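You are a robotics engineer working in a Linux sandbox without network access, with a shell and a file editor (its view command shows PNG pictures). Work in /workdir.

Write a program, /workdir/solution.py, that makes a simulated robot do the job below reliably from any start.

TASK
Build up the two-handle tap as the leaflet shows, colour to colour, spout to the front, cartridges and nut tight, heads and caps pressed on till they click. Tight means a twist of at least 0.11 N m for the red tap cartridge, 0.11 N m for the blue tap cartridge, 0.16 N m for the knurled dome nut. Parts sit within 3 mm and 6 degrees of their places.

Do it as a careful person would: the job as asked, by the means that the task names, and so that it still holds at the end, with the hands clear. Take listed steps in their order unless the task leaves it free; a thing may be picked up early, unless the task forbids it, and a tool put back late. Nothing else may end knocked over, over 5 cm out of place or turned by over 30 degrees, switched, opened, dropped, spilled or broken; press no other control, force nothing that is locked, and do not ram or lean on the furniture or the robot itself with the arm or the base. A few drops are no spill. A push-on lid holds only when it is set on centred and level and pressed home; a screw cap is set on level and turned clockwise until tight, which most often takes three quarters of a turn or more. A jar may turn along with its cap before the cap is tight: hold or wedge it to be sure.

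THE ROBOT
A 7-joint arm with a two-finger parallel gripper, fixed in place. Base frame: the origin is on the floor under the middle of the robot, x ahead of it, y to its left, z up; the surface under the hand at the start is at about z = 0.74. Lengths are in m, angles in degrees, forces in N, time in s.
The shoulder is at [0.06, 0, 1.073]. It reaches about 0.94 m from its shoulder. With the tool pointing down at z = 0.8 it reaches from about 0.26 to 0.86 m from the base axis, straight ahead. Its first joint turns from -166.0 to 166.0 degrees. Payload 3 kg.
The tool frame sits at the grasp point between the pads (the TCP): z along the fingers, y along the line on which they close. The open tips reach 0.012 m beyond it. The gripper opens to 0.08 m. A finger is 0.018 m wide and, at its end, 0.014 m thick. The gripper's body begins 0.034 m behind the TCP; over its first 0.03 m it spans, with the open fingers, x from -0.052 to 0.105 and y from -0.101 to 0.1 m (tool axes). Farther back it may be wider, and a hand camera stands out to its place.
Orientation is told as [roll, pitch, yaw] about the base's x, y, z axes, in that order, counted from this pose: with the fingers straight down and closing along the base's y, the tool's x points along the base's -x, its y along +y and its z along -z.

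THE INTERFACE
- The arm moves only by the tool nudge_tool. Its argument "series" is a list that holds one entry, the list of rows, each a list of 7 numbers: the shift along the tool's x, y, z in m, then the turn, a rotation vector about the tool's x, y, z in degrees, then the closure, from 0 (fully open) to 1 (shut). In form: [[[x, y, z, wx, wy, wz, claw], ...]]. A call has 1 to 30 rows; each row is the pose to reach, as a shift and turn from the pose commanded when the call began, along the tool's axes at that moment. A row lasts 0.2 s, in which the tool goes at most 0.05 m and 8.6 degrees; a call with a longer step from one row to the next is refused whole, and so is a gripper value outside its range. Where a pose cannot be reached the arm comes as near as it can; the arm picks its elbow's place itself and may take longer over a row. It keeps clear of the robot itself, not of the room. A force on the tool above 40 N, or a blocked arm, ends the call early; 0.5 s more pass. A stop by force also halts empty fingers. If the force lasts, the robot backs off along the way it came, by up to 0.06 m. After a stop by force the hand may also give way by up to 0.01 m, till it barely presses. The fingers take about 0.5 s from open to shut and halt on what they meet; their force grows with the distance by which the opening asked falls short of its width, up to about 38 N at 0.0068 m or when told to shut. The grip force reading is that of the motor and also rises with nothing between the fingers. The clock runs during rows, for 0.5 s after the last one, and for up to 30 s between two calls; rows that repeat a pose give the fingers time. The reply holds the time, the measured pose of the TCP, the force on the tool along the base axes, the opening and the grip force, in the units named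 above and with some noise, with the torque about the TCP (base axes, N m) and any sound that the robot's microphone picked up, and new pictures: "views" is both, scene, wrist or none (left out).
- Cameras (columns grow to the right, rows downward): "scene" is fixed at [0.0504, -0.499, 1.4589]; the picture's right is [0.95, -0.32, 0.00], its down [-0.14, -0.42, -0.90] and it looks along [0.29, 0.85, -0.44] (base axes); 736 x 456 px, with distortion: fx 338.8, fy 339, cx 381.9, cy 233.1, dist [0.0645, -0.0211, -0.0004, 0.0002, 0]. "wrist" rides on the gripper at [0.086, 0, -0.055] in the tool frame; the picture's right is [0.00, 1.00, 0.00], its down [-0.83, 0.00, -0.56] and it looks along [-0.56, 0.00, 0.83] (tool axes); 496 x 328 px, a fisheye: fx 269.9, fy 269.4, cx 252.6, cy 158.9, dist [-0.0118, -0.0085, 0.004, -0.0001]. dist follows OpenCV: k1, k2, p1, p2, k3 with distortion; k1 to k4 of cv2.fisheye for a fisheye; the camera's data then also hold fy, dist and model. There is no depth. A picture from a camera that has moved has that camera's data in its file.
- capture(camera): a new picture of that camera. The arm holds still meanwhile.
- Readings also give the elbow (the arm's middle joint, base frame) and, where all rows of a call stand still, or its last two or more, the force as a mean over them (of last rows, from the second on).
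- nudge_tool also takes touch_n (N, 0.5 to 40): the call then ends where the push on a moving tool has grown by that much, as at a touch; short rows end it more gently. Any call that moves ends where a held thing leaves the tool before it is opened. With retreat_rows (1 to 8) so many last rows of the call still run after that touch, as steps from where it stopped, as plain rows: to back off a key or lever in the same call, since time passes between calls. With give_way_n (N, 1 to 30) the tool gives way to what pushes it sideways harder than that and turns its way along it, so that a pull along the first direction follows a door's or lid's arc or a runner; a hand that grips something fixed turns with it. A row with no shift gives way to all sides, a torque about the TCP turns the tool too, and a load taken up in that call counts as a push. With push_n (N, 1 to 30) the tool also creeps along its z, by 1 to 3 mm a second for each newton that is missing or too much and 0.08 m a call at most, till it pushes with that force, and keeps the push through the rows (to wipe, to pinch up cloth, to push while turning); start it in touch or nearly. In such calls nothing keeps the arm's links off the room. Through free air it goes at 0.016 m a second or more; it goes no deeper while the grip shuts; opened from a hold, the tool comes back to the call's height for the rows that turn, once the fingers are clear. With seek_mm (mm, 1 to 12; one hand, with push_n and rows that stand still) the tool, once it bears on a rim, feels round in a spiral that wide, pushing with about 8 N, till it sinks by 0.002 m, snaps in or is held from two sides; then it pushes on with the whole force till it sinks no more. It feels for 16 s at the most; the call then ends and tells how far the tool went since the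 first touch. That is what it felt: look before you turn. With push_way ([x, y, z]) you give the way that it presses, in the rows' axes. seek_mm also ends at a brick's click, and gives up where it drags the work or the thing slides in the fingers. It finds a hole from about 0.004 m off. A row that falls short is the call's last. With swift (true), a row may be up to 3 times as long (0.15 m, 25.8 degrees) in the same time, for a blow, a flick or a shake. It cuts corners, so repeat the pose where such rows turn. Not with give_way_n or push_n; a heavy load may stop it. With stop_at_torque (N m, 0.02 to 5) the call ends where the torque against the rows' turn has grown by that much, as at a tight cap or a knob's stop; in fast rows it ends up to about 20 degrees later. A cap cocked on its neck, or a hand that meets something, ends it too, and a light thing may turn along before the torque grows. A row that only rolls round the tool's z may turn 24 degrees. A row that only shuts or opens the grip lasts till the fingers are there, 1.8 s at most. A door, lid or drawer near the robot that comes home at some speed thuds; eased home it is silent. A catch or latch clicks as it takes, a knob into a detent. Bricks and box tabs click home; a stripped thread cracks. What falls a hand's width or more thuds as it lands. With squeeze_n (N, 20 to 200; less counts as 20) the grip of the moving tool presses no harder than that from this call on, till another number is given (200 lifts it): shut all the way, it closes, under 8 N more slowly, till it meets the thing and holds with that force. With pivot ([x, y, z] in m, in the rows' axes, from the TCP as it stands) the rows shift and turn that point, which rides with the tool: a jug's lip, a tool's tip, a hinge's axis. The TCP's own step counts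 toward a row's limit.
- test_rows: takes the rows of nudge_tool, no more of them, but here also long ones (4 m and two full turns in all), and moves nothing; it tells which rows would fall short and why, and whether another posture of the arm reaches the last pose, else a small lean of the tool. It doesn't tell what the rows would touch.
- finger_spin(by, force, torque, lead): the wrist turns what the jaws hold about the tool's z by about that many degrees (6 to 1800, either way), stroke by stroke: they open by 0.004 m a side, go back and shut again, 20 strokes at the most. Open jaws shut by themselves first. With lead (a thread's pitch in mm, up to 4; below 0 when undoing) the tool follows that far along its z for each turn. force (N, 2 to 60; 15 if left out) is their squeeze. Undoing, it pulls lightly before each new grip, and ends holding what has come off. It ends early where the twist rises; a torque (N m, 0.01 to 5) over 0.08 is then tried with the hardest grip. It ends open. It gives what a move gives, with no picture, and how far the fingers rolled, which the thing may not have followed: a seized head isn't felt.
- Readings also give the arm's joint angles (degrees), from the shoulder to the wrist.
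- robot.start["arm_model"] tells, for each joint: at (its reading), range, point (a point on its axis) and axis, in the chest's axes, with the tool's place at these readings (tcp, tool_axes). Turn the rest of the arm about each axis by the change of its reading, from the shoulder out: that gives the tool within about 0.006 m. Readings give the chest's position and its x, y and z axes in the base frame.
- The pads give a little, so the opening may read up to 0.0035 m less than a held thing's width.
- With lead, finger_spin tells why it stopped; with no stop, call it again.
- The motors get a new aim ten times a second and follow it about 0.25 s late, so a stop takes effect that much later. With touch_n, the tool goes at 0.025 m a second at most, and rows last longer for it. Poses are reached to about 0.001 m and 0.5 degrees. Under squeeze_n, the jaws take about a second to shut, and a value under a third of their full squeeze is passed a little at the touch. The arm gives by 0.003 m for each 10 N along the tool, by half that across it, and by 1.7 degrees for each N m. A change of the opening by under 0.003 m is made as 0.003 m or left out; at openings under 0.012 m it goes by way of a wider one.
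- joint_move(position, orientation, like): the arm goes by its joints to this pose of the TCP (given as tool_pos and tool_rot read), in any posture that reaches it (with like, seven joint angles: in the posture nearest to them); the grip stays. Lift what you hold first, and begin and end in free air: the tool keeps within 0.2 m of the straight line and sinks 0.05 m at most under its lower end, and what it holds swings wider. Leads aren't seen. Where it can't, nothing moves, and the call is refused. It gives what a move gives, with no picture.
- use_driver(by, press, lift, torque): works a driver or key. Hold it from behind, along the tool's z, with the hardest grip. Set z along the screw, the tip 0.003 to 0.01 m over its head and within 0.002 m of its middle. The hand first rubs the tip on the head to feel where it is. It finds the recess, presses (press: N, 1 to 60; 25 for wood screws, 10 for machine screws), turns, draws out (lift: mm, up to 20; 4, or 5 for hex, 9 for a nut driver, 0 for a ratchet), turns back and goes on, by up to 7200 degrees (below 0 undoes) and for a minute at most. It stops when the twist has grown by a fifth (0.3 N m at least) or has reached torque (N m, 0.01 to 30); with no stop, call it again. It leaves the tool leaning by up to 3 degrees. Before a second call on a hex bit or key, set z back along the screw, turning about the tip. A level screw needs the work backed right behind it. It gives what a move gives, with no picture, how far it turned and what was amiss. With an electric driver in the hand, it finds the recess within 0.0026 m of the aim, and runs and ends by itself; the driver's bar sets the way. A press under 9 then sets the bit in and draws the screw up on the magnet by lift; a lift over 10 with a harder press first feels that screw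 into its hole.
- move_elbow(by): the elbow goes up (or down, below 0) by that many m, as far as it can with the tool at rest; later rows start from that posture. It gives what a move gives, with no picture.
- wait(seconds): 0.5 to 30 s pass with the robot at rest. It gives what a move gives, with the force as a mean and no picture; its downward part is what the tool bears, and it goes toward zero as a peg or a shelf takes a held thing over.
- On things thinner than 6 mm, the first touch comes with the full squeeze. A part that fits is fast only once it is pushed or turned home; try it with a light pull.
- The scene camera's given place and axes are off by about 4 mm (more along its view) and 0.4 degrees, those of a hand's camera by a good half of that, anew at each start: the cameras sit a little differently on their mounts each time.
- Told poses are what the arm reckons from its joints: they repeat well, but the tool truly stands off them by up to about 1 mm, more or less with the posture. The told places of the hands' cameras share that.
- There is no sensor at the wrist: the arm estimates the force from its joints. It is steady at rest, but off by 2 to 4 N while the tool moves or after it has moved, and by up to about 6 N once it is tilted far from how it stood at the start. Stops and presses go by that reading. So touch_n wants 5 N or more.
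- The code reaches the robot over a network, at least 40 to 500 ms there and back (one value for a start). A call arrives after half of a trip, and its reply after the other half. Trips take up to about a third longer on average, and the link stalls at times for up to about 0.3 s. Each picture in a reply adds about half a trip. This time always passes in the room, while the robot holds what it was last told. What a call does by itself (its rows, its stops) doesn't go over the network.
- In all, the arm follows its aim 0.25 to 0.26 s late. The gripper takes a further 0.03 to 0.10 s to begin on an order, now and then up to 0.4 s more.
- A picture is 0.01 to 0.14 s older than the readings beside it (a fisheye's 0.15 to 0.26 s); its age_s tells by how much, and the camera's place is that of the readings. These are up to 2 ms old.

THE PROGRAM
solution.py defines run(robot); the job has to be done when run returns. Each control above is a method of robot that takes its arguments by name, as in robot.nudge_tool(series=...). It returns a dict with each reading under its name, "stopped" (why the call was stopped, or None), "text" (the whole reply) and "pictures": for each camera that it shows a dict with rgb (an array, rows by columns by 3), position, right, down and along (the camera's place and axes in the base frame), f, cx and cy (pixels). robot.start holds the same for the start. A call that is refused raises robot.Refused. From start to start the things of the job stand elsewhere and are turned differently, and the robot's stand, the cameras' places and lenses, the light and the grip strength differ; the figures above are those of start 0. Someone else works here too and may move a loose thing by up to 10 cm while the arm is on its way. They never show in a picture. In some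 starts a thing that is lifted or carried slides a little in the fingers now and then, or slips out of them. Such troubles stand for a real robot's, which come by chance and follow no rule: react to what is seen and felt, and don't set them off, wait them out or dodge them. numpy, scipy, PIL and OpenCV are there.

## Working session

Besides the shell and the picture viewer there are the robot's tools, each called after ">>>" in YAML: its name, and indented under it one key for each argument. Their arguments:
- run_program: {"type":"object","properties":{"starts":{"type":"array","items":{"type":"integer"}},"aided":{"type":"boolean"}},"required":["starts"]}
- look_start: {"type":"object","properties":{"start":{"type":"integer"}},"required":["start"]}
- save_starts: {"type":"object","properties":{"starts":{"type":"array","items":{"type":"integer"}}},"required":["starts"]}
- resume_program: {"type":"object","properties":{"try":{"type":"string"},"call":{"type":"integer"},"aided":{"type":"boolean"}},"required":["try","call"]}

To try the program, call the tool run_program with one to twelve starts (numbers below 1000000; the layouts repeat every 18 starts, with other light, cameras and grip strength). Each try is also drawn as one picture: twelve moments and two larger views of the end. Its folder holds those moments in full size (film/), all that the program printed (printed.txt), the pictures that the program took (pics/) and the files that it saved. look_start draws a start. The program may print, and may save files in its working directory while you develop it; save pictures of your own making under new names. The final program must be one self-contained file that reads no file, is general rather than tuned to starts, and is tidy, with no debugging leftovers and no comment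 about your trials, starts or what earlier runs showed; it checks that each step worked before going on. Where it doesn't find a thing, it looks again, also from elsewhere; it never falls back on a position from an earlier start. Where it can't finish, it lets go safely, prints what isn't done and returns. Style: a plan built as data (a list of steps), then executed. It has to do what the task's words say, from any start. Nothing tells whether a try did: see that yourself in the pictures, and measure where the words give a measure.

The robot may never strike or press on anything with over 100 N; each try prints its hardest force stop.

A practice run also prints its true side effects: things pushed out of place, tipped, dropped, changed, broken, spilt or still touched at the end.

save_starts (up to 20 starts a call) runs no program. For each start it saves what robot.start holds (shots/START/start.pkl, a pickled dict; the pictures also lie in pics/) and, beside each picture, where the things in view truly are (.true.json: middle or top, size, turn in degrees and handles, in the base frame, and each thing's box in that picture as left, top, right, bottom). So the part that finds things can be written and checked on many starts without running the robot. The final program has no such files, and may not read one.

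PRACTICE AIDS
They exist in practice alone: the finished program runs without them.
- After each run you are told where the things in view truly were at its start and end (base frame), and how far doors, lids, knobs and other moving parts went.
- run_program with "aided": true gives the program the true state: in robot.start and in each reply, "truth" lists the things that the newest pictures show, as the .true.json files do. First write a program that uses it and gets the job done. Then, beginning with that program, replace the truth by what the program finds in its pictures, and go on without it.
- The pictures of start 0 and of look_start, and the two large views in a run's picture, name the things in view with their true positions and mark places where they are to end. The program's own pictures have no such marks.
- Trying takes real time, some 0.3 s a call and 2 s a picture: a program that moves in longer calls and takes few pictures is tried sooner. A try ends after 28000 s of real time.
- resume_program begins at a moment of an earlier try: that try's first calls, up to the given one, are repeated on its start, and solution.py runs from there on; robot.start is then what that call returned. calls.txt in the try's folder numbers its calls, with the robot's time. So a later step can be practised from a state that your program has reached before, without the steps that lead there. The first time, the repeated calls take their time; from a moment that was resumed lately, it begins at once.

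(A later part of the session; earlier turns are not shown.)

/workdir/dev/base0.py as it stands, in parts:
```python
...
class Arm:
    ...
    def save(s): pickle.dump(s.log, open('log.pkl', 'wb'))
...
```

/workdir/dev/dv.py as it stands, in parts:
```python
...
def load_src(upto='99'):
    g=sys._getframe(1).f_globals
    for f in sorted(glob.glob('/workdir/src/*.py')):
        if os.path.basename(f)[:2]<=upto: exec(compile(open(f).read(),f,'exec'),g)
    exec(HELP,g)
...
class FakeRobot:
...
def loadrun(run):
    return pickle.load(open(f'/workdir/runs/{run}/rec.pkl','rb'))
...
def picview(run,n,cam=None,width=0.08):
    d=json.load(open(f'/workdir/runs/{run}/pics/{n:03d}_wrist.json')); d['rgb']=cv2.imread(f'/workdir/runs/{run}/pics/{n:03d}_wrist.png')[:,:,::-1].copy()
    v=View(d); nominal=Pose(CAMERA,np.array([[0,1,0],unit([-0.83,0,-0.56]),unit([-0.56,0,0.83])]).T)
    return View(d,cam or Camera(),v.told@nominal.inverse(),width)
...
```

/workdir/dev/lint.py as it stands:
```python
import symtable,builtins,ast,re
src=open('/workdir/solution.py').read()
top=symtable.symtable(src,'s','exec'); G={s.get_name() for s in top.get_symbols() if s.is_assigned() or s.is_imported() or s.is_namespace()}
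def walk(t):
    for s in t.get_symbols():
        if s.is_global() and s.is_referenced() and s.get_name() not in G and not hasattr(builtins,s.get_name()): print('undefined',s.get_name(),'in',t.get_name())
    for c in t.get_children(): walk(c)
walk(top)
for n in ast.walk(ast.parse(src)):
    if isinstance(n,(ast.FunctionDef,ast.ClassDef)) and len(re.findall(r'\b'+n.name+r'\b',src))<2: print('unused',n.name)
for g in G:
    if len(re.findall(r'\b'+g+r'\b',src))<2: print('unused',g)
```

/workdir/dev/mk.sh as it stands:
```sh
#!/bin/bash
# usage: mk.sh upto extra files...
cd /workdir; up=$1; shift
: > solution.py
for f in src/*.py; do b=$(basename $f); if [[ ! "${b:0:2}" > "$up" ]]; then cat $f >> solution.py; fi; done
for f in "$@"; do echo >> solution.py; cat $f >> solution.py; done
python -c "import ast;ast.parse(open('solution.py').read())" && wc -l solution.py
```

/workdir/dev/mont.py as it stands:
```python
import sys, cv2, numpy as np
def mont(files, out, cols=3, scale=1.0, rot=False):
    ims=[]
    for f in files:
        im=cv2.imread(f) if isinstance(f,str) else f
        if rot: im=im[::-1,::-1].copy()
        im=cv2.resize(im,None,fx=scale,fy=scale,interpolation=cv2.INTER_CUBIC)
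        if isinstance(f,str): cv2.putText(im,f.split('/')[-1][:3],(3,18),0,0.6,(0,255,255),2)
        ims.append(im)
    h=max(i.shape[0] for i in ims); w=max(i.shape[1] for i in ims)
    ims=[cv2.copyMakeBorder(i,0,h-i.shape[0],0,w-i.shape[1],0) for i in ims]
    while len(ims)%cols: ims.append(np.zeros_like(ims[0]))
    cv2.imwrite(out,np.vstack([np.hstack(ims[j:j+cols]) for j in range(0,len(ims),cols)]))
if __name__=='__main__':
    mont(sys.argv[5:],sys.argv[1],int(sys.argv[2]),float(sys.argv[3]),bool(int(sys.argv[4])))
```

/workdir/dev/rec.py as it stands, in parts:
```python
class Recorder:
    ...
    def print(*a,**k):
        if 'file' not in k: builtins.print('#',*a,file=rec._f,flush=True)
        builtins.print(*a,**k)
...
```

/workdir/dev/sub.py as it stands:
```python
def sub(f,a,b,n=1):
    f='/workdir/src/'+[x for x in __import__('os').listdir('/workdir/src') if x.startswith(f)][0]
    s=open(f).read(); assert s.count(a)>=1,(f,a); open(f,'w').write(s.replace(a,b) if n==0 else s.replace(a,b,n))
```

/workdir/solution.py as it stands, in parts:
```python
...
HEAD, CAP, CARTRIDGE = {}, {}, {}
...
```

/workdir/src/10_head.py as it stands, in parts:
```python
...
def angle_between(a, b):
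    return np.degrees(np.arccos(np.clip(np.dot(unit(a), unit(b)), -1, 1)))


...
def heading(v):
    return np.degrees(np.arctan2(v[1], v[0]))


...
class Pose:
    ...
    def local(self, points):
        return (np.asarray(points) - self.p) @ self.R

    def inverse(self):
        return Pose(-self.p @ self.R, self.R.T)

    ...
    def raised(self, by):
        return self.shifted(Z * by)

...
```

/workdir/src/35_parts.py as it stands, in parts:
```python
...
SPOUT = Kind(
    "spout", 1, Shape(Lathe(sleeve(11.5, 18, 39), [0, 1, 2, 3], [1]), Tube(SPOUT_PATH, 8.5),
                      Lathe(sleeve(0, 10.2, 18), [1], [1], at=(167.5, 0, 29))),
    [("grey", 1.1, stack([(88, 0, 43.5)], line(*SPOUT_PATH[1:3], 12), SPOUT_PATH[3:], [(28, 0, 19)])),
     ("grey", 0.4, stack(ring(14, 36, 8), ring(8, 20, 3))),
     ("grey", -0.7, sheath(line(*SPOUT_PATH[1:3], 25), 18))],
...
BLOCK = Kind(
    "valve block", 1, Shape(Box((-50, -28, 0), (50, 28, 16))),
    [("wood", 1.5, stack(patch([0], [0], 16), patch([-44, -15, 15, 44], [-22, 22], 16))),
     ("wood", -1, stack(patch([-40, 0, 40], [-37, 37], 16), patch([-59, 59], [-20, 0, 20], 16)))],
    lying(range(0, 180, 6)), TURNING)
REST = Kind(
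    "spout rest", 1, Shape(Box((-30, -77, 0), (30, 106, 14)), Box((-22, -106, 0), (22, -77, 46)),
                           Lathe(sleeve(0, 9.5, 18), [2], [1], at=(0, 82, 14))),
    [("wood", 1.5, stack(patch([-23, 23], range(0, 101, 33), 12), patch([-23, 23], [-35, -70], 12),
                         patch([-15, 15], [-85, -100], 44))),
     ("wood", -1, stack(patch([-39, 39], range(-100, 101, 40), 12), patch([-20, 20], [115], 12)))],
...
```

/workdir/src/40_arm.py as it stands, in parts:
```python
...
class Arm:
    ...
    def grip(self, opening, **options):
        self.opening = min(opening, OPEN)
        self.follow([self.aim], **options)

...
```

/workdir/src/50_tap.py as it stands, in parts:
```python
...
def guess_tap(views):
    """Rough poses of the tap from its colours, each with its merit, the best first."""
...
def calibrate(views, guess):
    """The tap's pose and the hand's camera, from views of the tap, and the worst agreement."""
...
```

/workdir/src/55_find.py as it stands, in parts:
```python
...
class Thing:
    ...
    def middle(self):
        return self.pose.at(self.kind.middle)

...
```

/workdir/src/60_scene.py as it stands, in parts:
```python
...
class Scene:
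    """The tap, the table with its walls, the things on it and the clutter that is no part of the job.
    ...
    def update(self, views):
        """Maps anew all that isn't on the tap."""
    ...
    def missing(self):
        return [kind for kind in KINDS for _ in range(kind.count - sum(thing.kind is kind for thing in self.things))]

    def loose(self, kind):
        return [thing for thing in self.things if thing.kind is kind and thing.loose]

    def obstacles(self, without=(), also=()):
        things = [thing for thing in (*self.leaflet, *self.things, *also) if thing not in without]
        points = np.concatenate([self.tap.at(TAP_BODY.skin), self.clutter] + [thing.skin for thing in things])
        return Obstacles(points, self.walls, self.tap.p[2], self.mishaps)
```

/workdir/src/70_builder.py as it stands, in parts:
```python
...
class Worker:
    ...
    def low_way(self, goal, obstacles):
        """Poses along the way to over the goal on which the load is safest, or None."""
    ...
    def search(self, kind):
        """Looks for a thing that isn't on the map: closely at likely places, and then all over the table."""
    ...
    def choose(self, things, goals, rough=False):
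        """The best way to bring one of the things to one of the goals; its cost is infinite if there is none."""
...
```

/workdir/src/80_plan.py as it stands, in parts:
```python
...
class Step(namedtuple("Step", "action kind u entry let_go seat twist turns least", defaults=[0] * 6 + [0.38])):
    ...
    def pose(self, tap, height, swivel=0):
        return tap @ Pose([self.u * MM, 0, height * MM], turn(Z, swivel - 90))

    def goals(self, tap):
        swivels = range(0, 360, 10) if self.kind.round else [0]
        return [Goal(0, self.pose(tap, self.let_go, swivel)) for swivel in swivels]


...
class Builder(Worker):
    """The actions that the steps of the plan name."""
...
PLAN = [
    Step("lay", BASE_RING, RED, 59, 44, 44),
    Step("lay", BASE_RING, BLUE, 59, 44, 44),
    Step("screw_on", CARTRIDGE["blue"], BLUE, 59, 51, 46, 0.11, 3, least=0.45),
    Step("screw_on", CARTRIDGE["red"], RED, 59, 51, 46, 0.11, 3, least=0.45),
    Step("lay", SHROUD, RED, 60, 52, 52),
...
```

>>> run_program:
  starts: [110,111,112,113,114,115,116,117,118,119]
  aided: false

```text
start 110: the program ran to its end; ended at 1802 s after 1047 calls; force stops 1, the hardest at 40 N; side effects: none; picture: runs/052_start110/film.png
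truly, at the start (base frame, m): base ring middle [0.024, 0.403, 0.744], turned -63.0 degrees; valve shroud middle [0.062, 0.485, 0.756], turned -15.0 degrees; base ring middle [0.068, 0.587, 0.744], turned -74.0 degrees; valve shroud middle [-0.013, 0.553, 0.756], turned 121.0 degrees; glide ring middle [0.415, 0.448, 0.742], turned -93.0 degrees; glide ring middle [0.242, 0.501, 0.742], turned 89.0 degrees; swivel spout middle [0.599, 0.603, 0.775], turned 25.0 degrees; red tap cartridge middle [0.144, 0.633, 0.75], turned 62.0 degrees; red tap head middle [0.272, 0.43, 0.754], turned -24.0 degrees; red index cap middle [0.158, 0.53, 0.747], turned 22.0 degrees; blue tap cartridge middle [-0.011, 0.665, 0.77], turned 5.0 degrees; blue tap head middle [0.132, 0.404, 0.754], turned 34.0 degrees; blue index cap middle [0.298, 0.49, 0.747], turned 16.0 degrees; knurled dome nut middle [0.473, 0.514, 0.752], turned -17.0 degrees; green teat cover middle [-0.1, 0.42, 0.762], turned 0.0 degrees; yellow teat cover middle [-0.1, 0.5, 0.762], turned 0.0 degrees
truly, at the end (base frame, m): base ring middle [0.209, 0.626, 0.788], turned -63.0 degrees; valve shroud middle [0.21, 0.626, 0.808], turned -15.0 degrees; base ring middle [0.389, 0.625, 0.788], turned -105.0 degrees; valve shroud middle [0.39, 0.625, 0.808], turned 17.0 degrees; swivel spout middle [0.299, 0.545, 0.828], turned 0.0 degrees; red tap head middle [0.21, 0.625, 0.84], turned -2.0 degrees; red index cap middle [0.21, 0.625, 0.855], turned 32.0 degrees; blue tap head middle [0.39, 0.625, 0.84], turned -25.0 degrees; blue index cap middle [0.39, 0.625, 0.855], turned -43.0 degrees; knurled dome nut middle [0.3, 0.625, 0.846], turned -65.0 degrees; tap leaflet middle [0.313, 0.785, 0.873], turned 0.0 degrees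; valve block middle [0.019, 0.667, 0.748], turned 5.0 degrees
Setback: the base ring slipped out or met something on its way.
Setback: the blue cap slipped out or met something on its way.
Setback: the spout slid off its place.
The tap is built up.

start 111: the program ran to its end; ended at 1353 s after 739 calls; force stops 0; side effects: none; picture: runs/052_start111/film.png
truly, at the start (base frame, m): base ring middle [0.379, 0.54, 0.744], turned 1.0 degrees; valve shroud middle [0.185, 0.508, 0.756], turned -49.0 degrees; base ring middle [0.213, 0.597, 0.744], turned -166.0 degrees; valve shroud middle [0.283, 0.516, 0.756], turned 123.0 degrees; glide ring middle [0.532, 0.372, 0.742], turned 162.0 degrees; glide ring middle [0.58, 0.283, 0.742], turned -115.0 degrees; swivel spout middle [0.783, 0.308, 0.794], turned -46.0 degrees; red tap cartridge middle [0.39, 0.641, 0.77], turned -47.0 degrees; red tap head middle [0.357, 0.341, 0.754], turned -34.0 degrees; red index cap middle [0.41, 0.451, 0.747], turned -97.0 degrees; blue tap cartridge middle [0.349, 0.685, 0.77], turned -47.0 degrees; blue tap head middle [0.309, 0.434, 0.754], turned -49.0 degrees; blue index cap middle [0.384, 0.41, 0.747], turned 53.0 degrees; knurled dome nut middle [0.684, 0.324, 0.752], turned -25.0 degrees; green teat cover middle [0.12, 0.615, 0.762], turned -45.0 degrees; yellow teat cover middle [0.177, 0.672, 0.762], turned -45.0 degrees
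truly, at the end (base frame, m): base ring middle [0.485, 0.541, 0.788], turned 41.0 degrees; valve shroud middle [0.612, 0.414, 0.808], turned -88.0 degrees; base ring middle [0.611, 0.413, 0.788], turned 160.0 degrees; valve shroud middle [0.485, 0.54, 0.808], turned 102.0 degrees; glide ring middle [0.446, 0.343, 0.742], turned -167.0 degrees; swivel spout middle [0.491, 0.42, 0.827], turned -45.0 degrees; red tap cartridge middle [0.484, 0.541, 0.813], turned -77.0 degrees; red tap head middle [0.357, 0.341, 0.754], turned -34.0 degrees; red index cap middle [0.365, 0.491, 0.747], turned -102.0 degrees; blue tap cartridge middle [0.612, 0.414, 0.813], turned -76.0 degrees; blue tap head middle [0.423, 0.309, 0.754], turned -55.0 degrees; blue index cap middle [0.483, 0.365, 0.747], turned 50.0 degrees; knurled dome nut middle [0.679, 0.328, 0.752], turned -33.0 degrees; spout rest middle [0.494, 0.314, 0.763], turned -40.0 degrees; tap leaflet middle [0.654, 0.602, 0.873], turned -44.0 degrees
Setback: the glide ring is not where it was.
Setback: the glide ring can't be gripped where it lies.
Setback: the glide ring can't be gripped where it lies.
Setback: the glide ring can't be gripped where it lies.
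Setback: the glide ring can't be gripped where it lies.
Setback: the glide ring can't be gripped where it lies.
Setback: the glide ring can't be gripped where it lies.
Giving up, as a step keeps going wrong. Not done:
  lay: glide ring
  screw on: dome nut
  square spout: spout
  click on: red head
  click on: blue head
  click on: red cap
  click on: blue cap

start 112: the program ran to its end; ended at 1102 s after 641 calls; force stops 0; side effects: none; picture: runs/052_start112/film.png
truly, at the start (base frame, m): base ring middle [0.471, 0.382, 0.744], turned 100.0 degrees; valve shroud middle [0.109, 0.676, 0.756], turned -65.0 degrees; base ring middle [0.091, 0.417, 0.744], turned 155.0 degrees; valve shroud middle [0.103, 0.32, 0.756], turned -157.0 degrees; glide ring middle [0.224, 0.351, 0.742], turned -137.0 degrees; glide ring middle [0.566, 0.292, 0.742], turned -83.0 degrees; swivel spout middle [0.65, 0.424, 0.794], turned -2.0 degrees; red tap cartridge middle [0.148, 0.517, 0.77], turned -9.0 degrees; red tap head middle [0.384, 0.352, 0.754], turned 30.0 degrees; red index cap middle [0.231, 0.444, 0.747], turned 16.0 degrees; blue tap cartridge middle [0.089, 0.527, 0.77], turned -9.0 degrees; blue tap head middle [0.295, 0.322, 0.754], turned 5.0 degrees; blue index cap middle [0.356, 0.442, 0.747], turned 18.0 degrees; knurled dome nut middle [0.564, 0.414, 0.752], turned -127.0 degrees; valve block middle [0.118, 0.522, 0.748], turned -9.0 degrees; vent tube middle [-0.007, 0.492, 0.784], turned 0.0 degrees
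truly, at the end (base frame, m): base ring middle [0.31, 0.525, 0.788], turned 161.0 degrees; valve shroud middle [0.31, 0.526, 0.808], turned -132.0 degrees; base ring middle [0.49, 0.525, 0.788], turned 70.0 degrees; valve shroud middle [0.49, 0.526, 0.808], turned 123.0 degrees; glide ring middle [0.4, 0.526, 0.832], turned 175.0 degrees; swivel spout middle [0.4, 0.445, 0.828], turned 0.0 degrees; red tap head middle [0.31, 0.525, 0.84], turned 47.0 degrees; red index cap middle [0.31, 0.525, 0.855], turned 15.0 degrees; blue tap head middle [0.49, 0.525, 0.84], turned 44.0 degrees; blue index cap middle [0.49, 0.525, 0.855], turned -42.0 degrees; knurled dome nut middle [0.4, 0.525, 0.846], turned -149.0 degrees; tap leaflet middle [0.434, 0.685, 0.873], turned -2.0 degrees; valve block middle [0.119, 0.522, 0.748], turned -9.0 degrees; vent tube middle [-0.007, 0.492, 0.784], turned 0.0 degrees
The tap is built up.

start 113: the program ran to its end; ended at 1846 s after 1179 calls; force stops 0; side effects: none; picture: runs/052_start113/film.png
truly, at the start (base frame, m): base ring middle [0.323, 0.216, 0.744], turned 33.0 degrees; valve shroud middle [0.321, 0.379, 0.756], turned 77.0 degrees; base ring middle [0.505, 0.202, 0.744], turned 140.0 degrees; valve shroud middle [0.242, 0.298, 0.756], turned -73.0 degrees; glide ring middle [0.513, 0.046, 0.742], turned -17.0 degrees; glide ring middle [0.557, -0.007, 0.742], turned 96.0 degrees; swivel spout middle [0.679, -0.058, 0.794], turned -29.0 degrees; red tap cartridge middle [0.49, 0.35, 0.75], turned 38.0 degrees; red tap head middle [0.437, 0.067, 0.754], turned -49.0 degrees; red index cap middle [0.413, 0.276, 0.747], turned 60.0 degrees; blue tap cartridge middle [0.403, 0.431, 0.77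], turned -45.0 degrees; blue tap head middle [0.406, 0.129, 0.754], turned -53.0 degrees; blue index cap middle [0.395, 0.202, 0.747], turned -88.0 degrees; knurled dome nut middle [0.619, 0.075, 0.752], turned -45.0 degrees; spout rest middle [0.681, -0.055, 0.763], turned -29.0 degrees
truly, at the end (base frame, m): base ring middle [0.647, 0.166, 0.788], turned -1.0 degrees; valve shroud middle [0.519, 0.294, 0.808], turned 36.0 degrees; base ring middle [0.52, 0.294, 0.788], turned -139.0 degrees; valve shroud middle [0.647, 0.166, 0.808], turned 155.0 degrees; glide ring middle [0.583, 0.23, 0.832], turned -146.0 degrees; swivel spout middle [0.526, 0.173, 0.828], turned -45.0 degrees; red tap head middle [0.52, 0.293, 0.84], turned -115.0 degrees; red index cap middle [0.52, 0.293, 0.855], turned 81.0 degrees; blue tap head middle [0.647, 0.166, 0.84], turned -38.0 degrees; blue index cap middle [0.647, 0.166, 0.855], turned -102.0 degrees; knurled dome nut middle [0.583, 0.23, 0.846], turned 52.0 degrees; tap leaflet middle [0.698, 0.349, 0.873], turned -47.0 degrees; valve block middle [0.424, 0.41, 0.748], turned -45.0 degrees; spout rest middle [0.668, -0.008, 0.763], turned -2.0 degrees
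Setback: the base ring slipped out or met something on its way.
Setback: the hand met something on its way down.
Setback: the fingers met something over the dome nut.
Setback: the red head slipped out or met something on its way.
Setback: the red head slipped out or met something on its way.
The tap is built up.

start 114: the program ran to its end; ended at 1334 s after 720 calls; force stops 0; side effects: none; picture: runs/052_start114/film.png
truly, at the start (base frame, m): base ring middle [0.156, 0.469, 0.744], turned 160.0 degrees; valve shroud middle [0.099, 0.387, 0.756], turned 111.0 degrees; base ring middle [0.083, 0.703, 0.744], turned 19.0 degrees; valve shroud middle [0.025, 0.386, 0.756], turned -62.0 degrees; glide ring middle [0.608, 0.362, 0.742], turned 96.0 degrees; glide ring middle [0.487, 0.465, 0.742], turned -142.0 degrees; swivel spout middle [0.596, 0.521, 0.794], turned -8.0 degrees; red tap cartridge middle [0.182, 0.589, 0.75], turned -120.0 degrees; red tap head middle [0.338, 0.371, 0.754], turned 163.0 degrees; red index cap middle [0.256, 0.418, 0.747], turned -29.0 degrees; blue tap cartridge middle [0.064, 0.568, 0.77], turned -9.0 degrees; blue tap head middle [0.195, 0.383, 0.754], turned -20.0 degrees; blue index cap middle [0.224, 0.483, 0.747], turned 5.0 degrees; knurled dome nut middle [0.419, 0.458, 0.752], turned -151.0 degrees; valve block middle [0.094, 0.563, 0.748], turned -9.0 degrees; vent tube middle [-0.057, 0.542, 0.784], turned 0.0 degrees
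truly, at the end (base frame, m): base ring middle [0.26, 0.576, 0.788], turned -140.0 degrees; valve shroud middle [0.26, 0.575, 0.808], turned 91.0 degrees; base ring middle [0.44, 0.576, 0.788], turned 39.0 degrees; valve shroud middle [0.44, 0.574, 0.808], turned -152.0 degrees; glide ring middle [0.35, 0.575, 0.832], turned 150.0 degrees; swivel spout middle [0.35, 0.495, 0.828], turned 0.0 degrees; red tap head middle [0.26, 0.575, 0.84], turned 172.0 degrees; red index cap middle [0.26, 0.575, 0.855], turned 31.0 degrees; blue tap head middle [0.44, 0.575, 0.84], turned -50.0 degrees; blue index cap middle [0.44, 0.575, 0.855], turned 5.0 degrees; knurled dome nut middle [0.35, 0.575, 0.846], turned -71.0 degrees; valve block middle [0.094, 0.563, 0.748], turned -9.0 degrees; tap leaflet middle [0.379, 0.746, 0.873], turned 0.0 degrees; spout rest middle [0.571, 0.516, 0.763], turned -4.0 degrees; vent tube middle [-0.057, 0.542, 0.784], turned 0.0 degrees
The tap is built up.

start 115: the program ran to its end; ended at 1560 s after 971 calls; force stops 0; side effects: none; picture: runs/052_start115/film.png
truly, at the start (base frame, m): base ring middle [0.205, 0.423, 0.744], turned -86.0 degrees; valve shroud middle [0.19, 0.547, 0.756], turned -91.0 degrees; base ring middle [0.119, 0.481, 0.744], turned 158.0 degrees; valve shroud middle [0.251, 0.521, 0.756], turned -84.0 degrees; glide ring middle [0.457, 0.413, 0.742], turned 23.0 degrees; glide ring middle [0.564, 0.643, 0.742], turned -22.0 degrees; swivel spout middle [0.693, 0.562, 0.762], turned 43.0 degrees; red tap cartridge middle [0.177, 0.637, 0.77], turned 11.0 degrees; red tap head middle [0.372, 0.436, 0.754], turned -4.0 degrees; red index cap middle [0.309, 0.529, 0.747], turned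 4.0 degrees; blue tap cartridge middle [0.118, 0.626, 0.77], turned 11.0 degrees; blue tap head middle [0.295, 0.425, 0.754], turned 4.0 degrees; blue index cap middle [0.358, 0.502, 0.747], turned 11.0 degrees; knurled dome nut middle [0.448, 0.499, 0.752], turned -148.0 degrees; vent tube middle [-0.007, 0.592, 0.784], turned 0.0 degrees; vent tube middle [-0.073, 0.592, 0.784], turned 0.0 degrees
truly, at the end (base frame, m): base ring middle [0.309, 0.625, 0.788], turned -68.0 degrees; valve shroud middle [0.31, 0.625, 0.808], turned -80.0 degrees; base ring middle [0.49, 0.625, 0.788], turned 59.0 degrees; valve shroud middle [0.49, 0.625, 0.808], turned -84.0 degrees; glide ring middle [0.4, 0.625, 0.832], turned -150.0 degrees; swivel spout middle [0.4, 0.545, 0.828], turned 0.0 degrees; red tap head middle [0.31, 0.625, 0.84], turned 25.0 degrees; red index cap middle [0.31, 0.625, 0.855], turned -72.0 degrees; blue tap head middle [0.49, 0.625, 0.84], turned 13.0 degrees; blue index cap middle [0.49, 0.625, 0.855], turned -4.0 degrees; knurled dome nut middle [0.4, 0.625, 0.846], turned 173.0 degrees; valve block middle [0.148, 0.632, 0.748], turned 11.0 degrees; green teat cover middle [0.0, 0.42, 0.762], turned 0.0 degrees; yellow teat cover middle [0.0, 0.5, 0.762], turned 0.0 degrees; vent tube middle [-0.007, 0.592, 0.784], turned 0.0 degrees; tap leaflet middle [0.425, 0.788, 0.873], turned 0.0 degrees
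Setback: the base ring is not where it was.
Setback: the red cap slipped out or met something on its way.
Setback: the blue cap slipped out or met something on its way.
The tap is built up.

start 116: the program ran to its end; ended at 1180 s after 681 calls; force stops 1, the hardest at 41 N; side effects: none; picture: runs/052_start116/film.png
truly, at the start (base frame, m): base ring middle [0.079, 0.733, 0.744], turned -56.0 degrees; valve shroud middle [0.164, 0.55, 0.756], turned 46.0 degrees; base ring middle [0.027, 0.535, 0.744], turned -117.0 degrees; valve shroud middle [0.021, 0.446, 0.756], turned -106.0 degrees; glide ring middle [0.137, 0.466, 0.742], turned -24.0 degrees; glide ring middle [0.343, 0.552, 0.742], turned -6.0 degrees; swivel spout middle [0.631, 0.515, 0.767], turned 1.0 degrees; red tap cartridge middle [0.104, 0.64, 0.77], turned 0.0 degrees; red tap head middle [0.304, 0.445, 0.754], turned 0.0 degrees; red index cap middle [0.265, 0.534, 0.747], turned -33.0 degrees; blue tap cartridge middle [0.044, 0.64, 0.77], turned 0.0 degrees; blue tap head middle [0.232, 0.405, 0.754], turned -1.0 degrees; blue index cap middle [0.35, 0.502, 0.747], turned -5.0 degrees; knurled dome nut middle [0.419, 0.48, 0.752], turned -16.0 degrees; vent tube middle [-0.123, 0.592, 0.784], turned 0.0 degrees; vent tube middle [-0.057, 0.592, 0.784], turned 0.0 degrees
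truly, at the end (base frame, m): base ring middle [0.259, 0.626, 0.788], turned 24.0 degrees; valve shroud middle [0.259, 0.626, 0.808], turned 76.0 degrees; base ring middle [0.439, 0.626, 0.788], turned 163.0 degrees; valve shroud middle [0.439, 0.625, 0.808], turned 165.0 degrees; glide ring middle [0.35, 0.626, 0.832], turned -57.0 degrees; swivel spout middle [0.35, 0.545, 0.828], turned 0.0 degrees; red tap head middle [0.26, 0.625, 0.84], turned 20.0 degrees; red index cap middle [0.26, 0.625, 0.855], turned 45.0 degrees; blue tap head middle [0.44, 0.625, 0.84], turned -11.0 degrees; blue index cap middle [0.44, 0.625, 0.855], turned -94.0 degrees; knurled dome nut middle [0.35, 0.625, 0.846], turned -107.0 degrees; valve block middle [0.074, 0.639, 0.748], turned 0.0 degrees; tap leaflet middle [0.385, 0.788, 0.873], turned 2.0 degrees; spout rest middle [0.569, 0.521, 0.763], turned -6.0 degrees; green teat cover middle [-0.05, 0.42, 0.762], turned 0.0 degrees; vent tube middle [-0.057, 0.592, 0.784], turned 0.0 degrees
The tap is built up.

start 117: the program ran to its end; ended at 1419 s after 659 calls; force stops 0; side effects: none; picture: runs/052_start117/film.png
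truly, at the start (base frame, m): base ring middle [0.114, 0.662, 0.744], turned 121.0 degrees; valve shroud middle [0.103, 0.4, 0.756], turned -104.0 degrees; base ring middle [0.074, 0.508, 0.744], turned -149.0 degrees; valve shroud middle [0.191, 0.478, 0.756], turned -11.0 degrees; glide ring middle [0.414, 0.439, 0.742], turned 171.0 degrees; glide ring middle [0.516, 0.404, 0.742], turned 10.0 degrees; swivel spout middle [0.665, 0.502, 0.794], turned -10.0 degrees; red tap cartridge middle [0.215, 0.571, 0.77], turned 2.0 degrees; red tap head middle [0.356, 0.363, 0.754], turned 15.0 degrees; red index cap middle [0.297, 0.468, 0.747], turned 130.0 degrees; blue tap cartridge middle [0.155, 0.569, 0.77], turned 2.0 degrees; blue tap head middle [0.279, 0.392, 0.754], turned 11.0 degrees; blue index cap middle [0.352, 0.459, 0.747], turned -14.0 degrees; knurled dome nut middle [0.48, 0.464, 0.752], turned -96.0 degrees
truly, at the end (base frame, m): base ring middle [0.31, 0.575, 0.788], turned -179.0 degrees; valve shroud middle [0.49, 0.576, 0.808], turned 166.0 degrees; base ring middle [0.49, 0.575, 0.788], turned 81.0 degrees; valve shroud middle [0.31, 0.575, 0.808], turned 9.0 degrees; glide ring middle [0.4, 0.575, 0.832], turned -168.0 degrees; swivel spout middle [0.4, 0.495, 0.828], turned 0.0 degrees; red tap head middle [0.31, 0.575, 0.84], turned -5.0 degrees; red index cap middle [0.31, 0.575, 0.855], turned -170.0 degrees; blue tap head middle [0.49, 0.575, 0.84], turned -119.0 degrees; blue index cap middle [0.49, 0.575, 0.856], turned -34.0 degrees; knurled dome nut middle [0.4, 0.575, 0.846], turned -96.0 degrees; valve block middle [0.185, 0.57, 0.748], turned 2.0 degrees; tap leaflet middle [0.393, 0.738, 0.873], turned -1.0 degrees;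 vent tube middle [-0.007, 0.542, 0.784], turned 0.0 degrees; yellow teat cover middle [0.0, 0.45, 0.762], turned 0.0 degrees; green teat cover middle [0.0, 0.37, 0.762], turned 0.0 degrees
The tap is built up.

start 118: the program ran to its end; ended at 1573 s after 897 calls; force stops 0; side effects: none; picture: runs/052_start118/film.png
truly, at the start (base frame, m): base ring middle [0.123, 0.55, 0.744], turned 34.0 degrees; valve shroud middle [0.038, 0.791, 0.756], turned -91.0 degrees; base ring middle [0.094, 0.448, 0.744], turned 73.0 degrees; valve shroud middle [0.027, 0.569, 0.756], turned 152.0 degrees; glide ring middle [0.181, 0.462, 0.742], turned -15.0 degrees; glide ring middle [0.52, 0.511, 0.742], turned -90.0 degrees; swivel spout middle [0.635, 0.662, 0.794], turned 10.0 degrees; red tap cartridge middle [0.18, 0.631, 0.75], turned -90.0 degrees; red tap head middle [0.316, 0.421, 0.754], turned 11.0 degrees; red index cap middle [0.186, 0.548, 0.747], turned 174.0 degrees; blue tap cartridge middle [0.042, 0.646, 0.77], turned -5.0 degrees; blue tap head middle [0.243, 0.445, 0.754], turned -1.0 degrees; blue index cap middle [0.301, 0.527, 0.747], turned 13.0 degrees; knurled dome nut middle [0.41, 0.518, 0.752], turned 61.0 degrees; vent tube middle [-0.057, 0.592, 0.784], turned 0.0 degrees; vent tube middle [-0.123, 0.592, 0.784], turned 0.0 degrees
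truly, at the end (base frame, m): base ring middle [0.44, 0.625, 0.788], turned -48.0 degrees; valve shroud middle [0.44, 0.625, 0.808], turned -132.0 degrees; base ring middle [0.26, 0.626, 0.788], turned 92.0 degrees; valve shroud middle [0.26, 0.626, 0.808], turned 92.0 degrees; swivel spout middle [0.35, 0.545, 0.828], turned 0.0 degrees; red tap head middle [0.26, 0.625, 0.84], turned -9.0 degrees; red index cap middle [0.26, 0.625, 0.855], turned -164.0 degrees; blue tap head middle [0.44, 0.625, 0.84], turned -18.0 degrees; blue index cap middle [0.44, 0.625, 0.856], turned -6.0 degrees; knurled dome nut middle [0.35, 0.625, 0.846], turned 31.0 degrees; valve block middle [0.072, 0.644, 0.748], turned -5.0 degrees; tap leaflet middle [0.416, 0.78, 0.873], turned 4.0 degrees; green teat cover middle [-0.05, 0.42, 0.762], turned 0.0 degrees; vent tube middle [-0.057, 0.592, 0.784], turned 0.0 degrees; yellow teat cover middle [-0.05, 0.5, 0.762], turned 0.0 degrees
Setback: the red cartridge slipped out or met something on its way.
Setback: the shroud is not where it was.
Setback: the spout can't be gripped where it lies.
The tap is built up.

start 119: the program ran to its end; ended at 1411 s after 760 calls; force stops 0; side effects: none; picture: runs/052_start119/film.png
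truly, at the start (base frame, m): base ring middle [0.045, 0.66, 0.744], turned -20.0 degrees; valve shroud middle [0.196, 0.608, 0.756], turned 120.0 degrees; base ring middle [0.028, 0.529, 0.744], turned 5.0 degrees; valve shroud middle [0.063, 0.833, 0.756], turned 1.0 degrees; glide ring middle [0.106, 0.531, 0.742], turned -176.0 degrees; glide ring middle [0.395, 0.597, 0.742], turned -33.0 degrees; swivel spout middle [0.606, 0.56, 0.775], turned 48.0 degrees; red tap cartridge middle [0.14, 0.74, 0.77], turned 0.0 degrees; red tap head middle [0.337, 0.526, 0.754], turned 66.0 degrees; red index cap middle [0.258, 0.579, 0.747], turned 105.0 degrees; blue tap cartridge middle [0.08, 0.74, 0.77], turned 0.0 degrees; blue tap head middle [0.249, 0.523, 0.754], turned -12.0 degrees; blue index cap middle [0.323, 0.637, 0.747], turned -25.0 degrees; knurled dome nut middle [0.475, 0.57, 0.752], turned -17.0 degrees
truly, at the end (base frame, m): base ring middle [0.26, 0.726, 0.788], turned -91.0 degrees; valve shroud middle [0.261, 0.725, 0.808], turned 130.0 degrees; base ring middle [0.441, 0.725, 0.788], turned -44.0 degrees; valve shroud middle [0.44, 0.725, 0.808], turned 31.0 degrees; swivel spout middle [0.35, 0.645, 0.828], turned 0.0 degrees; red tap head middle [0.26, 0.725, 0.84], turned 107.0 degrees; red index cap middle [0.26, 0.725, 0.855], turned 176.0 degrees; blue tap head middle [0.44, 0.725, 0.84], turned -23.0 degrees; blue index cap middle [0.44, 0.725, 0.855], turned -14.0 degrees; knurled dome nut middle [0.35, 0.725, 0.846], turned 34.0 degrees; green teat cover middle [-0.05, 0.52, 0.762], turned 0.0 degrees; valve block middle [0.11, 0.74, 0.748], turned 0.0 degrees; yellow teat cover middle [-0.05, 0.6, 0.762], turned 0.0 degrees
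Setback: the base ring does not go onto its place.
The tap is built up.
```

```bash
cd /workdir; ls -l --time-style=full-iso runs/052_start*/printed.txt | awk '{print substr($7,1,8),$9}' | tr '\n' ' '; ls runs/052_start111 runs/052_start111/film; ls runs/052_start111/pics | wc -l
```

```text
03:59:09 runs/052_start110/printed.txt 03:48:00 runs/052_start111/printed.txt 03:45:32 runs/052_start112/printed.txt 03:58:53 runs/052_start113/printed.txt 03:50:33 runs/052_start114/printed.txt 03:54:09 runs/052_start115/printed.txt 03:48:04 runs/052_start116/printed.txt 03:50:09 runs/052_start117/printed.txt 03:55:12 runs/052_start118/printed.txt 03:50:51 runs/052_start119/printed.txt runs/052_start111:
calls.txt
film
film.png
pics
printed.txt
solution.py

runs/052_start111/film:
00_0s.png
01_42s.png
02_86s.png
03_147s.png
04_211s.png
05_303s.png
06_484s.png
07_671s.png
08_829s.png
09_969s.png
10_1211s.png
11_1353s.png
246
```

View /workdir/runs/052_start111/film.png

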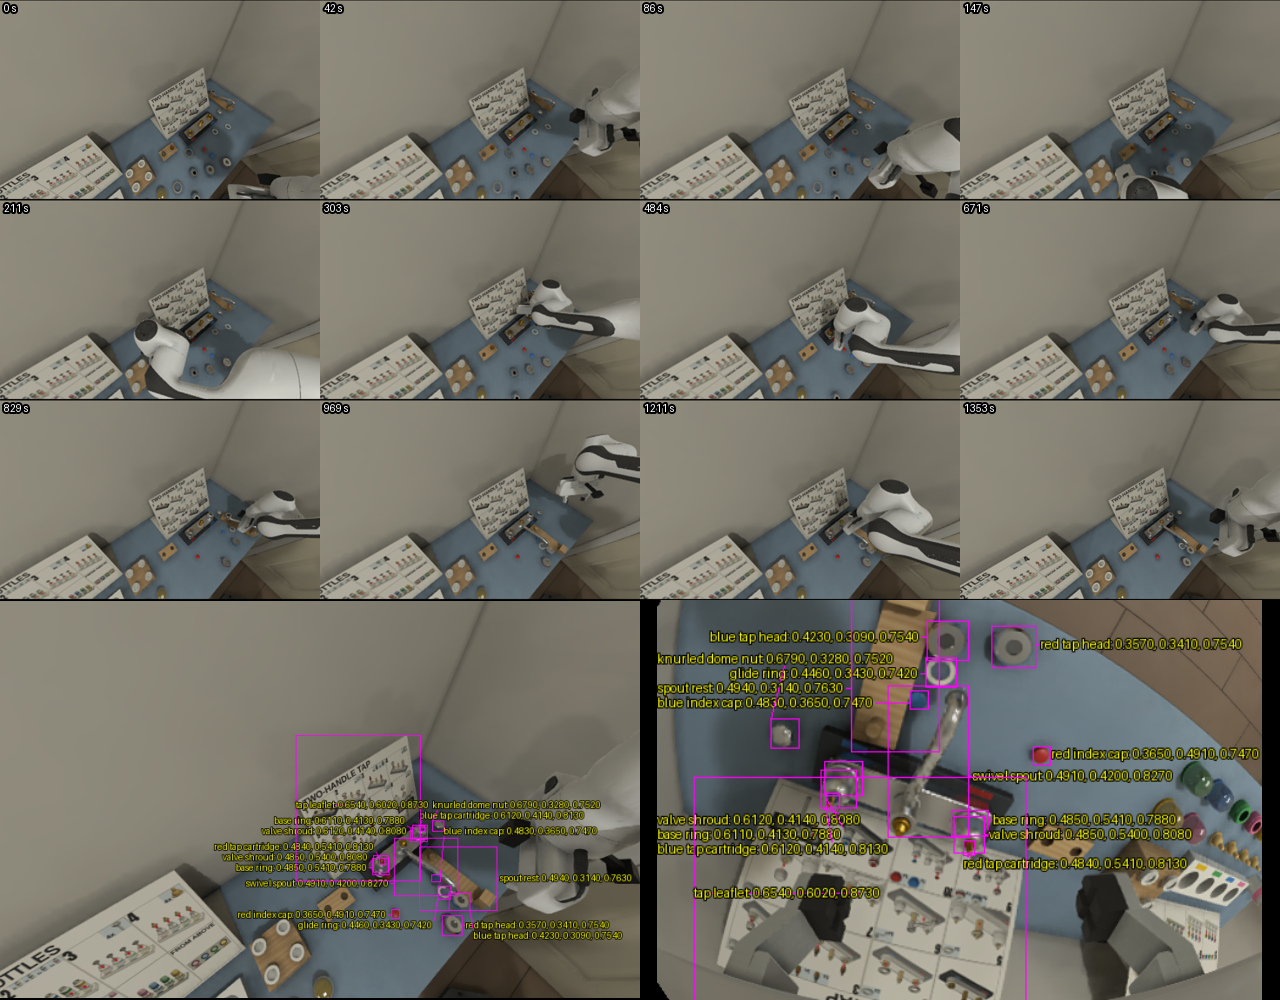

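View /workdir/runs/052_start113/film.png

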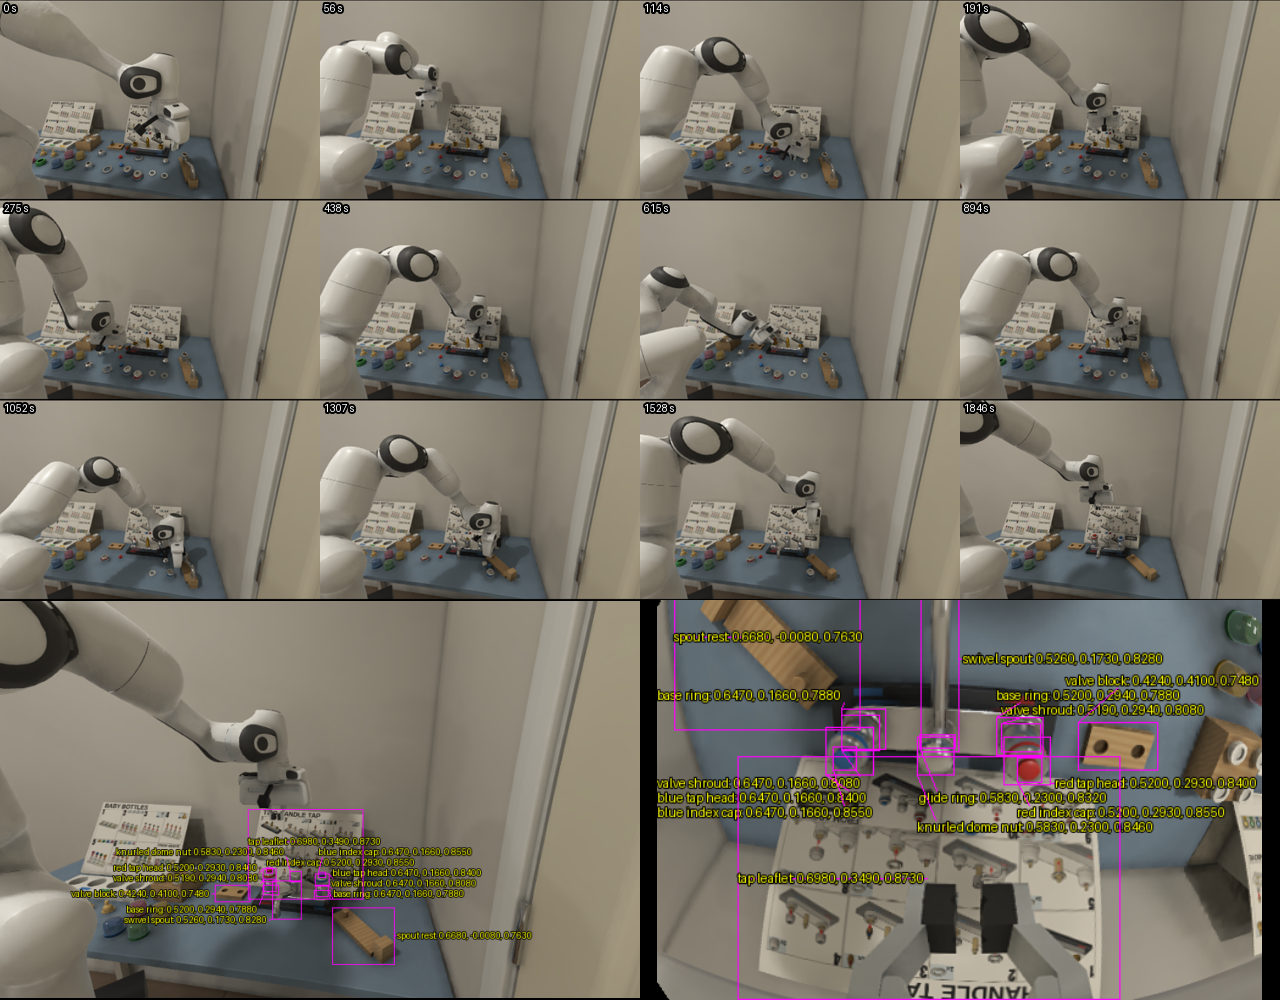

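```bash
cd /workdir/dev; cat > t_r.py <<'E'
from dv import *; load_src()
import glob,re
run=sys.argv[1]
nos=sorted(int(re.search(r'(\d+)_wrist',f)[1]) for f in glob.glob(f'/workdir/runs/{run}/pics/*_wrist.png'))
V=[picview(run,n) for n in nos[:19]]
k=1 if nos[0]==0 else 0
close=V[k:k+6]
tap,cam,worst=calibrate(close,guess_tap(close[:3])[0][1])
V=[picview(run,n,cam) for n in nos[k+6:k+17]]
sc=Scene(tap); sc.update(V)
print(run,nos[:3],worst,'missing',[k.name for k in sc.missing()])
for t in sc.things:
    if t.kind in (SPOUT,REST,BLOCK): print(' ',t.kind.name,t.middle.round(3),'foot',(tap.local(t.pose.p)*1e3).round(),'tilt',round(angle_between(t.pose.axis,Z)),'yaw',round(heading(t.pose.R[:,0])))
sp=sc.loose(SPOUT)[0]; step=PLAN[8]
w=Builder(FakeRobot(loadrun('049_start2')['start'])); w.scene=sc
way=w.choose([sp],step.goals(tap)); grip=way.grip
if grip:
    w.load,w.hold=sp,grip.tool.inverse()@sp.pose; w.arm.aim=grip.tool; w.arm.opening=0; w.arm.width=grip.handle.width
    lw=w.low_way((way.goal.pose@w.hold.inverse()).raised(0.061),sc.obstacles([sp]))
    print(way.cost,[tuple((tap.local((p@w.hold).p)*1e3).round().astype(int).tolist()) for p in lw[:14]])
E
(OMP_NUM_THREADS=1 timeout 100 python t_r.py 052_start111 > o1.txt 2>&1 & OMP_NUM_THREADS=1 timeout 100 python t_r.py 052_start113 > o2.txt 2>&1; wait); cat o1.txt o2.txt | cut -c1-500; cd ..; python - <<'E'
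from PIL import Image
a=[Image.open(f'runs/052_start111/film/{n}.png') for n in ('00_0s','07_671s','08_829s','09_969s')]
w,h=a[0].size; box=(int(w*.45),int(h*.3),w,int(h*.95)); c=[x.crop(box).resize((640,470)) for x in a]
m=Image.new('RGB',(1280,940))
for i,x in enumerate(c): m.paste(x,(i%2*640,i//2*470))
m.save('dev/m.png')
E
```

```text
052_start111 [0, 3, 7] 0.6137747168540955 missing ['spout rest']
  valve block [0.37 0.66 0.75] foot [-257.    6.    0.] tilt 0 yaw -47
  spout [0.79 0.31 0.79] foot [289. 130.  12.] tilt 7 yaw -140
052_start113 [0, 3, 7] 0.6561439633369446 missing []
  valve block [0.42 0.41 0.75] foot [-239.   16.    0.] tilt 0 yaw 135
  spout [ 0.68 -0.06  0.79] foot [251. -59.  13.] tilt 2 yaw -119
  spout rest [ 0.68 -0.05  0.77] foot [ 270. -132.    0.] tilt 0 yaw -29
1.374609000398677 [(251, -59, 45), (245, -63, 45), (239, -66, 45), (234, -70, 45), (228, -76, 45), (223, -82, 45), (218, -87, 44), (213, -93, 26), (207, -97, 26), (202, -100, 26), (196, -104, 12), (191, -110, 12), (186, -116, 12), (181, -122, 12)]
```

View /workdir/dev/m.png

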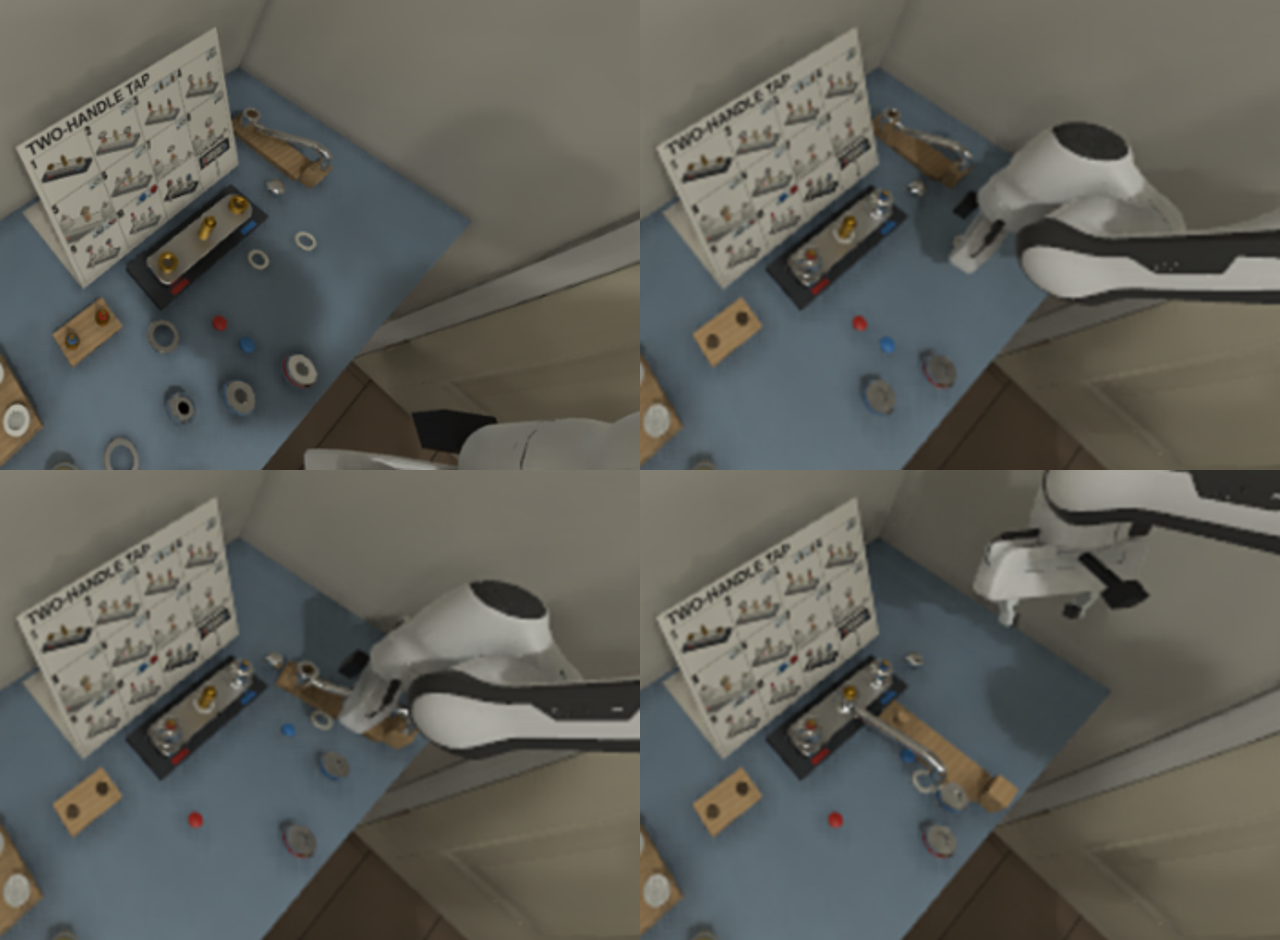

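```bash
cd /workdir/dev; python - <<'E'
from sub import sub
sub('70','''    def approach(self, goal, opening=None):
        """Goes over the goal, low and slowly with a load, and feels its way down to it; false at a touch."""
        arm, obstacles = self.arm, self.scene.obstacles([self.load])
        way = self.load and self.low_way(goal, obstacles)
''','''    def may_snag(self, kind):
        """Whether a thing has to be lifted well clear of its holder: the spout, and one whose holder is not mapped."""
        return kind is SPOUT or kind in CARTRIDGE.values() and BLOCK in self.scene.missing()

    def approach(self, goal, opening=None):
        """Goes over the goal, with a load low and slowly if it can, and feels its way down to it; false at a touch."""
        arm, obstacles = self.arm, self.scene.obstacles([self.load])
        way = self.load and not self.may_snag(self.load.kind) and self.low_way(goal, obstacles)
''')
E
cd ..; dev/mk.sh 99; python dev/lint.py; awk 'length>120' solution.py; diff old/solution_052.py solution.py; grep -n -i -E "open\(|pickle|truth|start [0-9]|trial|debug" solution.py; grep -n "print(" solution.py; python -c "import solution; print(len(solution.PLAN))"; cp solution.py old/solution_053.py; cp -r src old/src_k
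```

```text
2193 solution.py
unused run
unused __matmul__
unused run
1612a1613,1616
>     def may_snag(self, kind):
>         """Whether a thing has to be lifted well clear of its holder: the spout, and one whose holder is not mapped."""
>         return kind is SPOUT or kind in CARTRIDGE.values() and BLOCK in self.scene.missing()
> 
1614c1618
<         """Goes over the goal, low and slowly with a load, and feels its way down to it; false at a touch."""
---
>         """Goes over the goal, with a load low and slowly if it can, and feels its way down to it; false at a touch."""
1616c1620
<         way = self.load and self.low_way(goal, obstacles)
---
>         way = self.load and not self.may_snag(self.load.kind) and self.low_way(goal, obstacles)
844:    def footprint(self, points, margin):
1149:        behind = volume.footprint(self.tap.at(patch([-0.3, 0.3], [0.04, 0.2], 0)), 0)
1151:        free = volume.footprint(self.corners, 0) & ~volume.footprint(self.tap.at(TAP_BODY.skin), 0)
1153:            free &= ~volume.footprint(leaflet.skin, 0.004)
1157:        free &= volume.footprint(middle + [0.95, 0.92, 1] * (self.corners - middle), 0)
1159:            free &= ~volume.footprint(thing.skin, 0.01 + 0.1 * min(thing.kind.size, 0.15))
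1182:        free = volume.footprint(self.corners, 0)
1184:            free &= ~volume.footprint(other.skin, 0.002)
2150:                print(f"Setback: {trouble}.")
2187:        print("The tap is built up.")
2189:        print(f"Giving up, as {trouble}. Not done:")
2191:            print(f"  {step.action.replace('_', ' ')}: {step.kind.name}")
17
```

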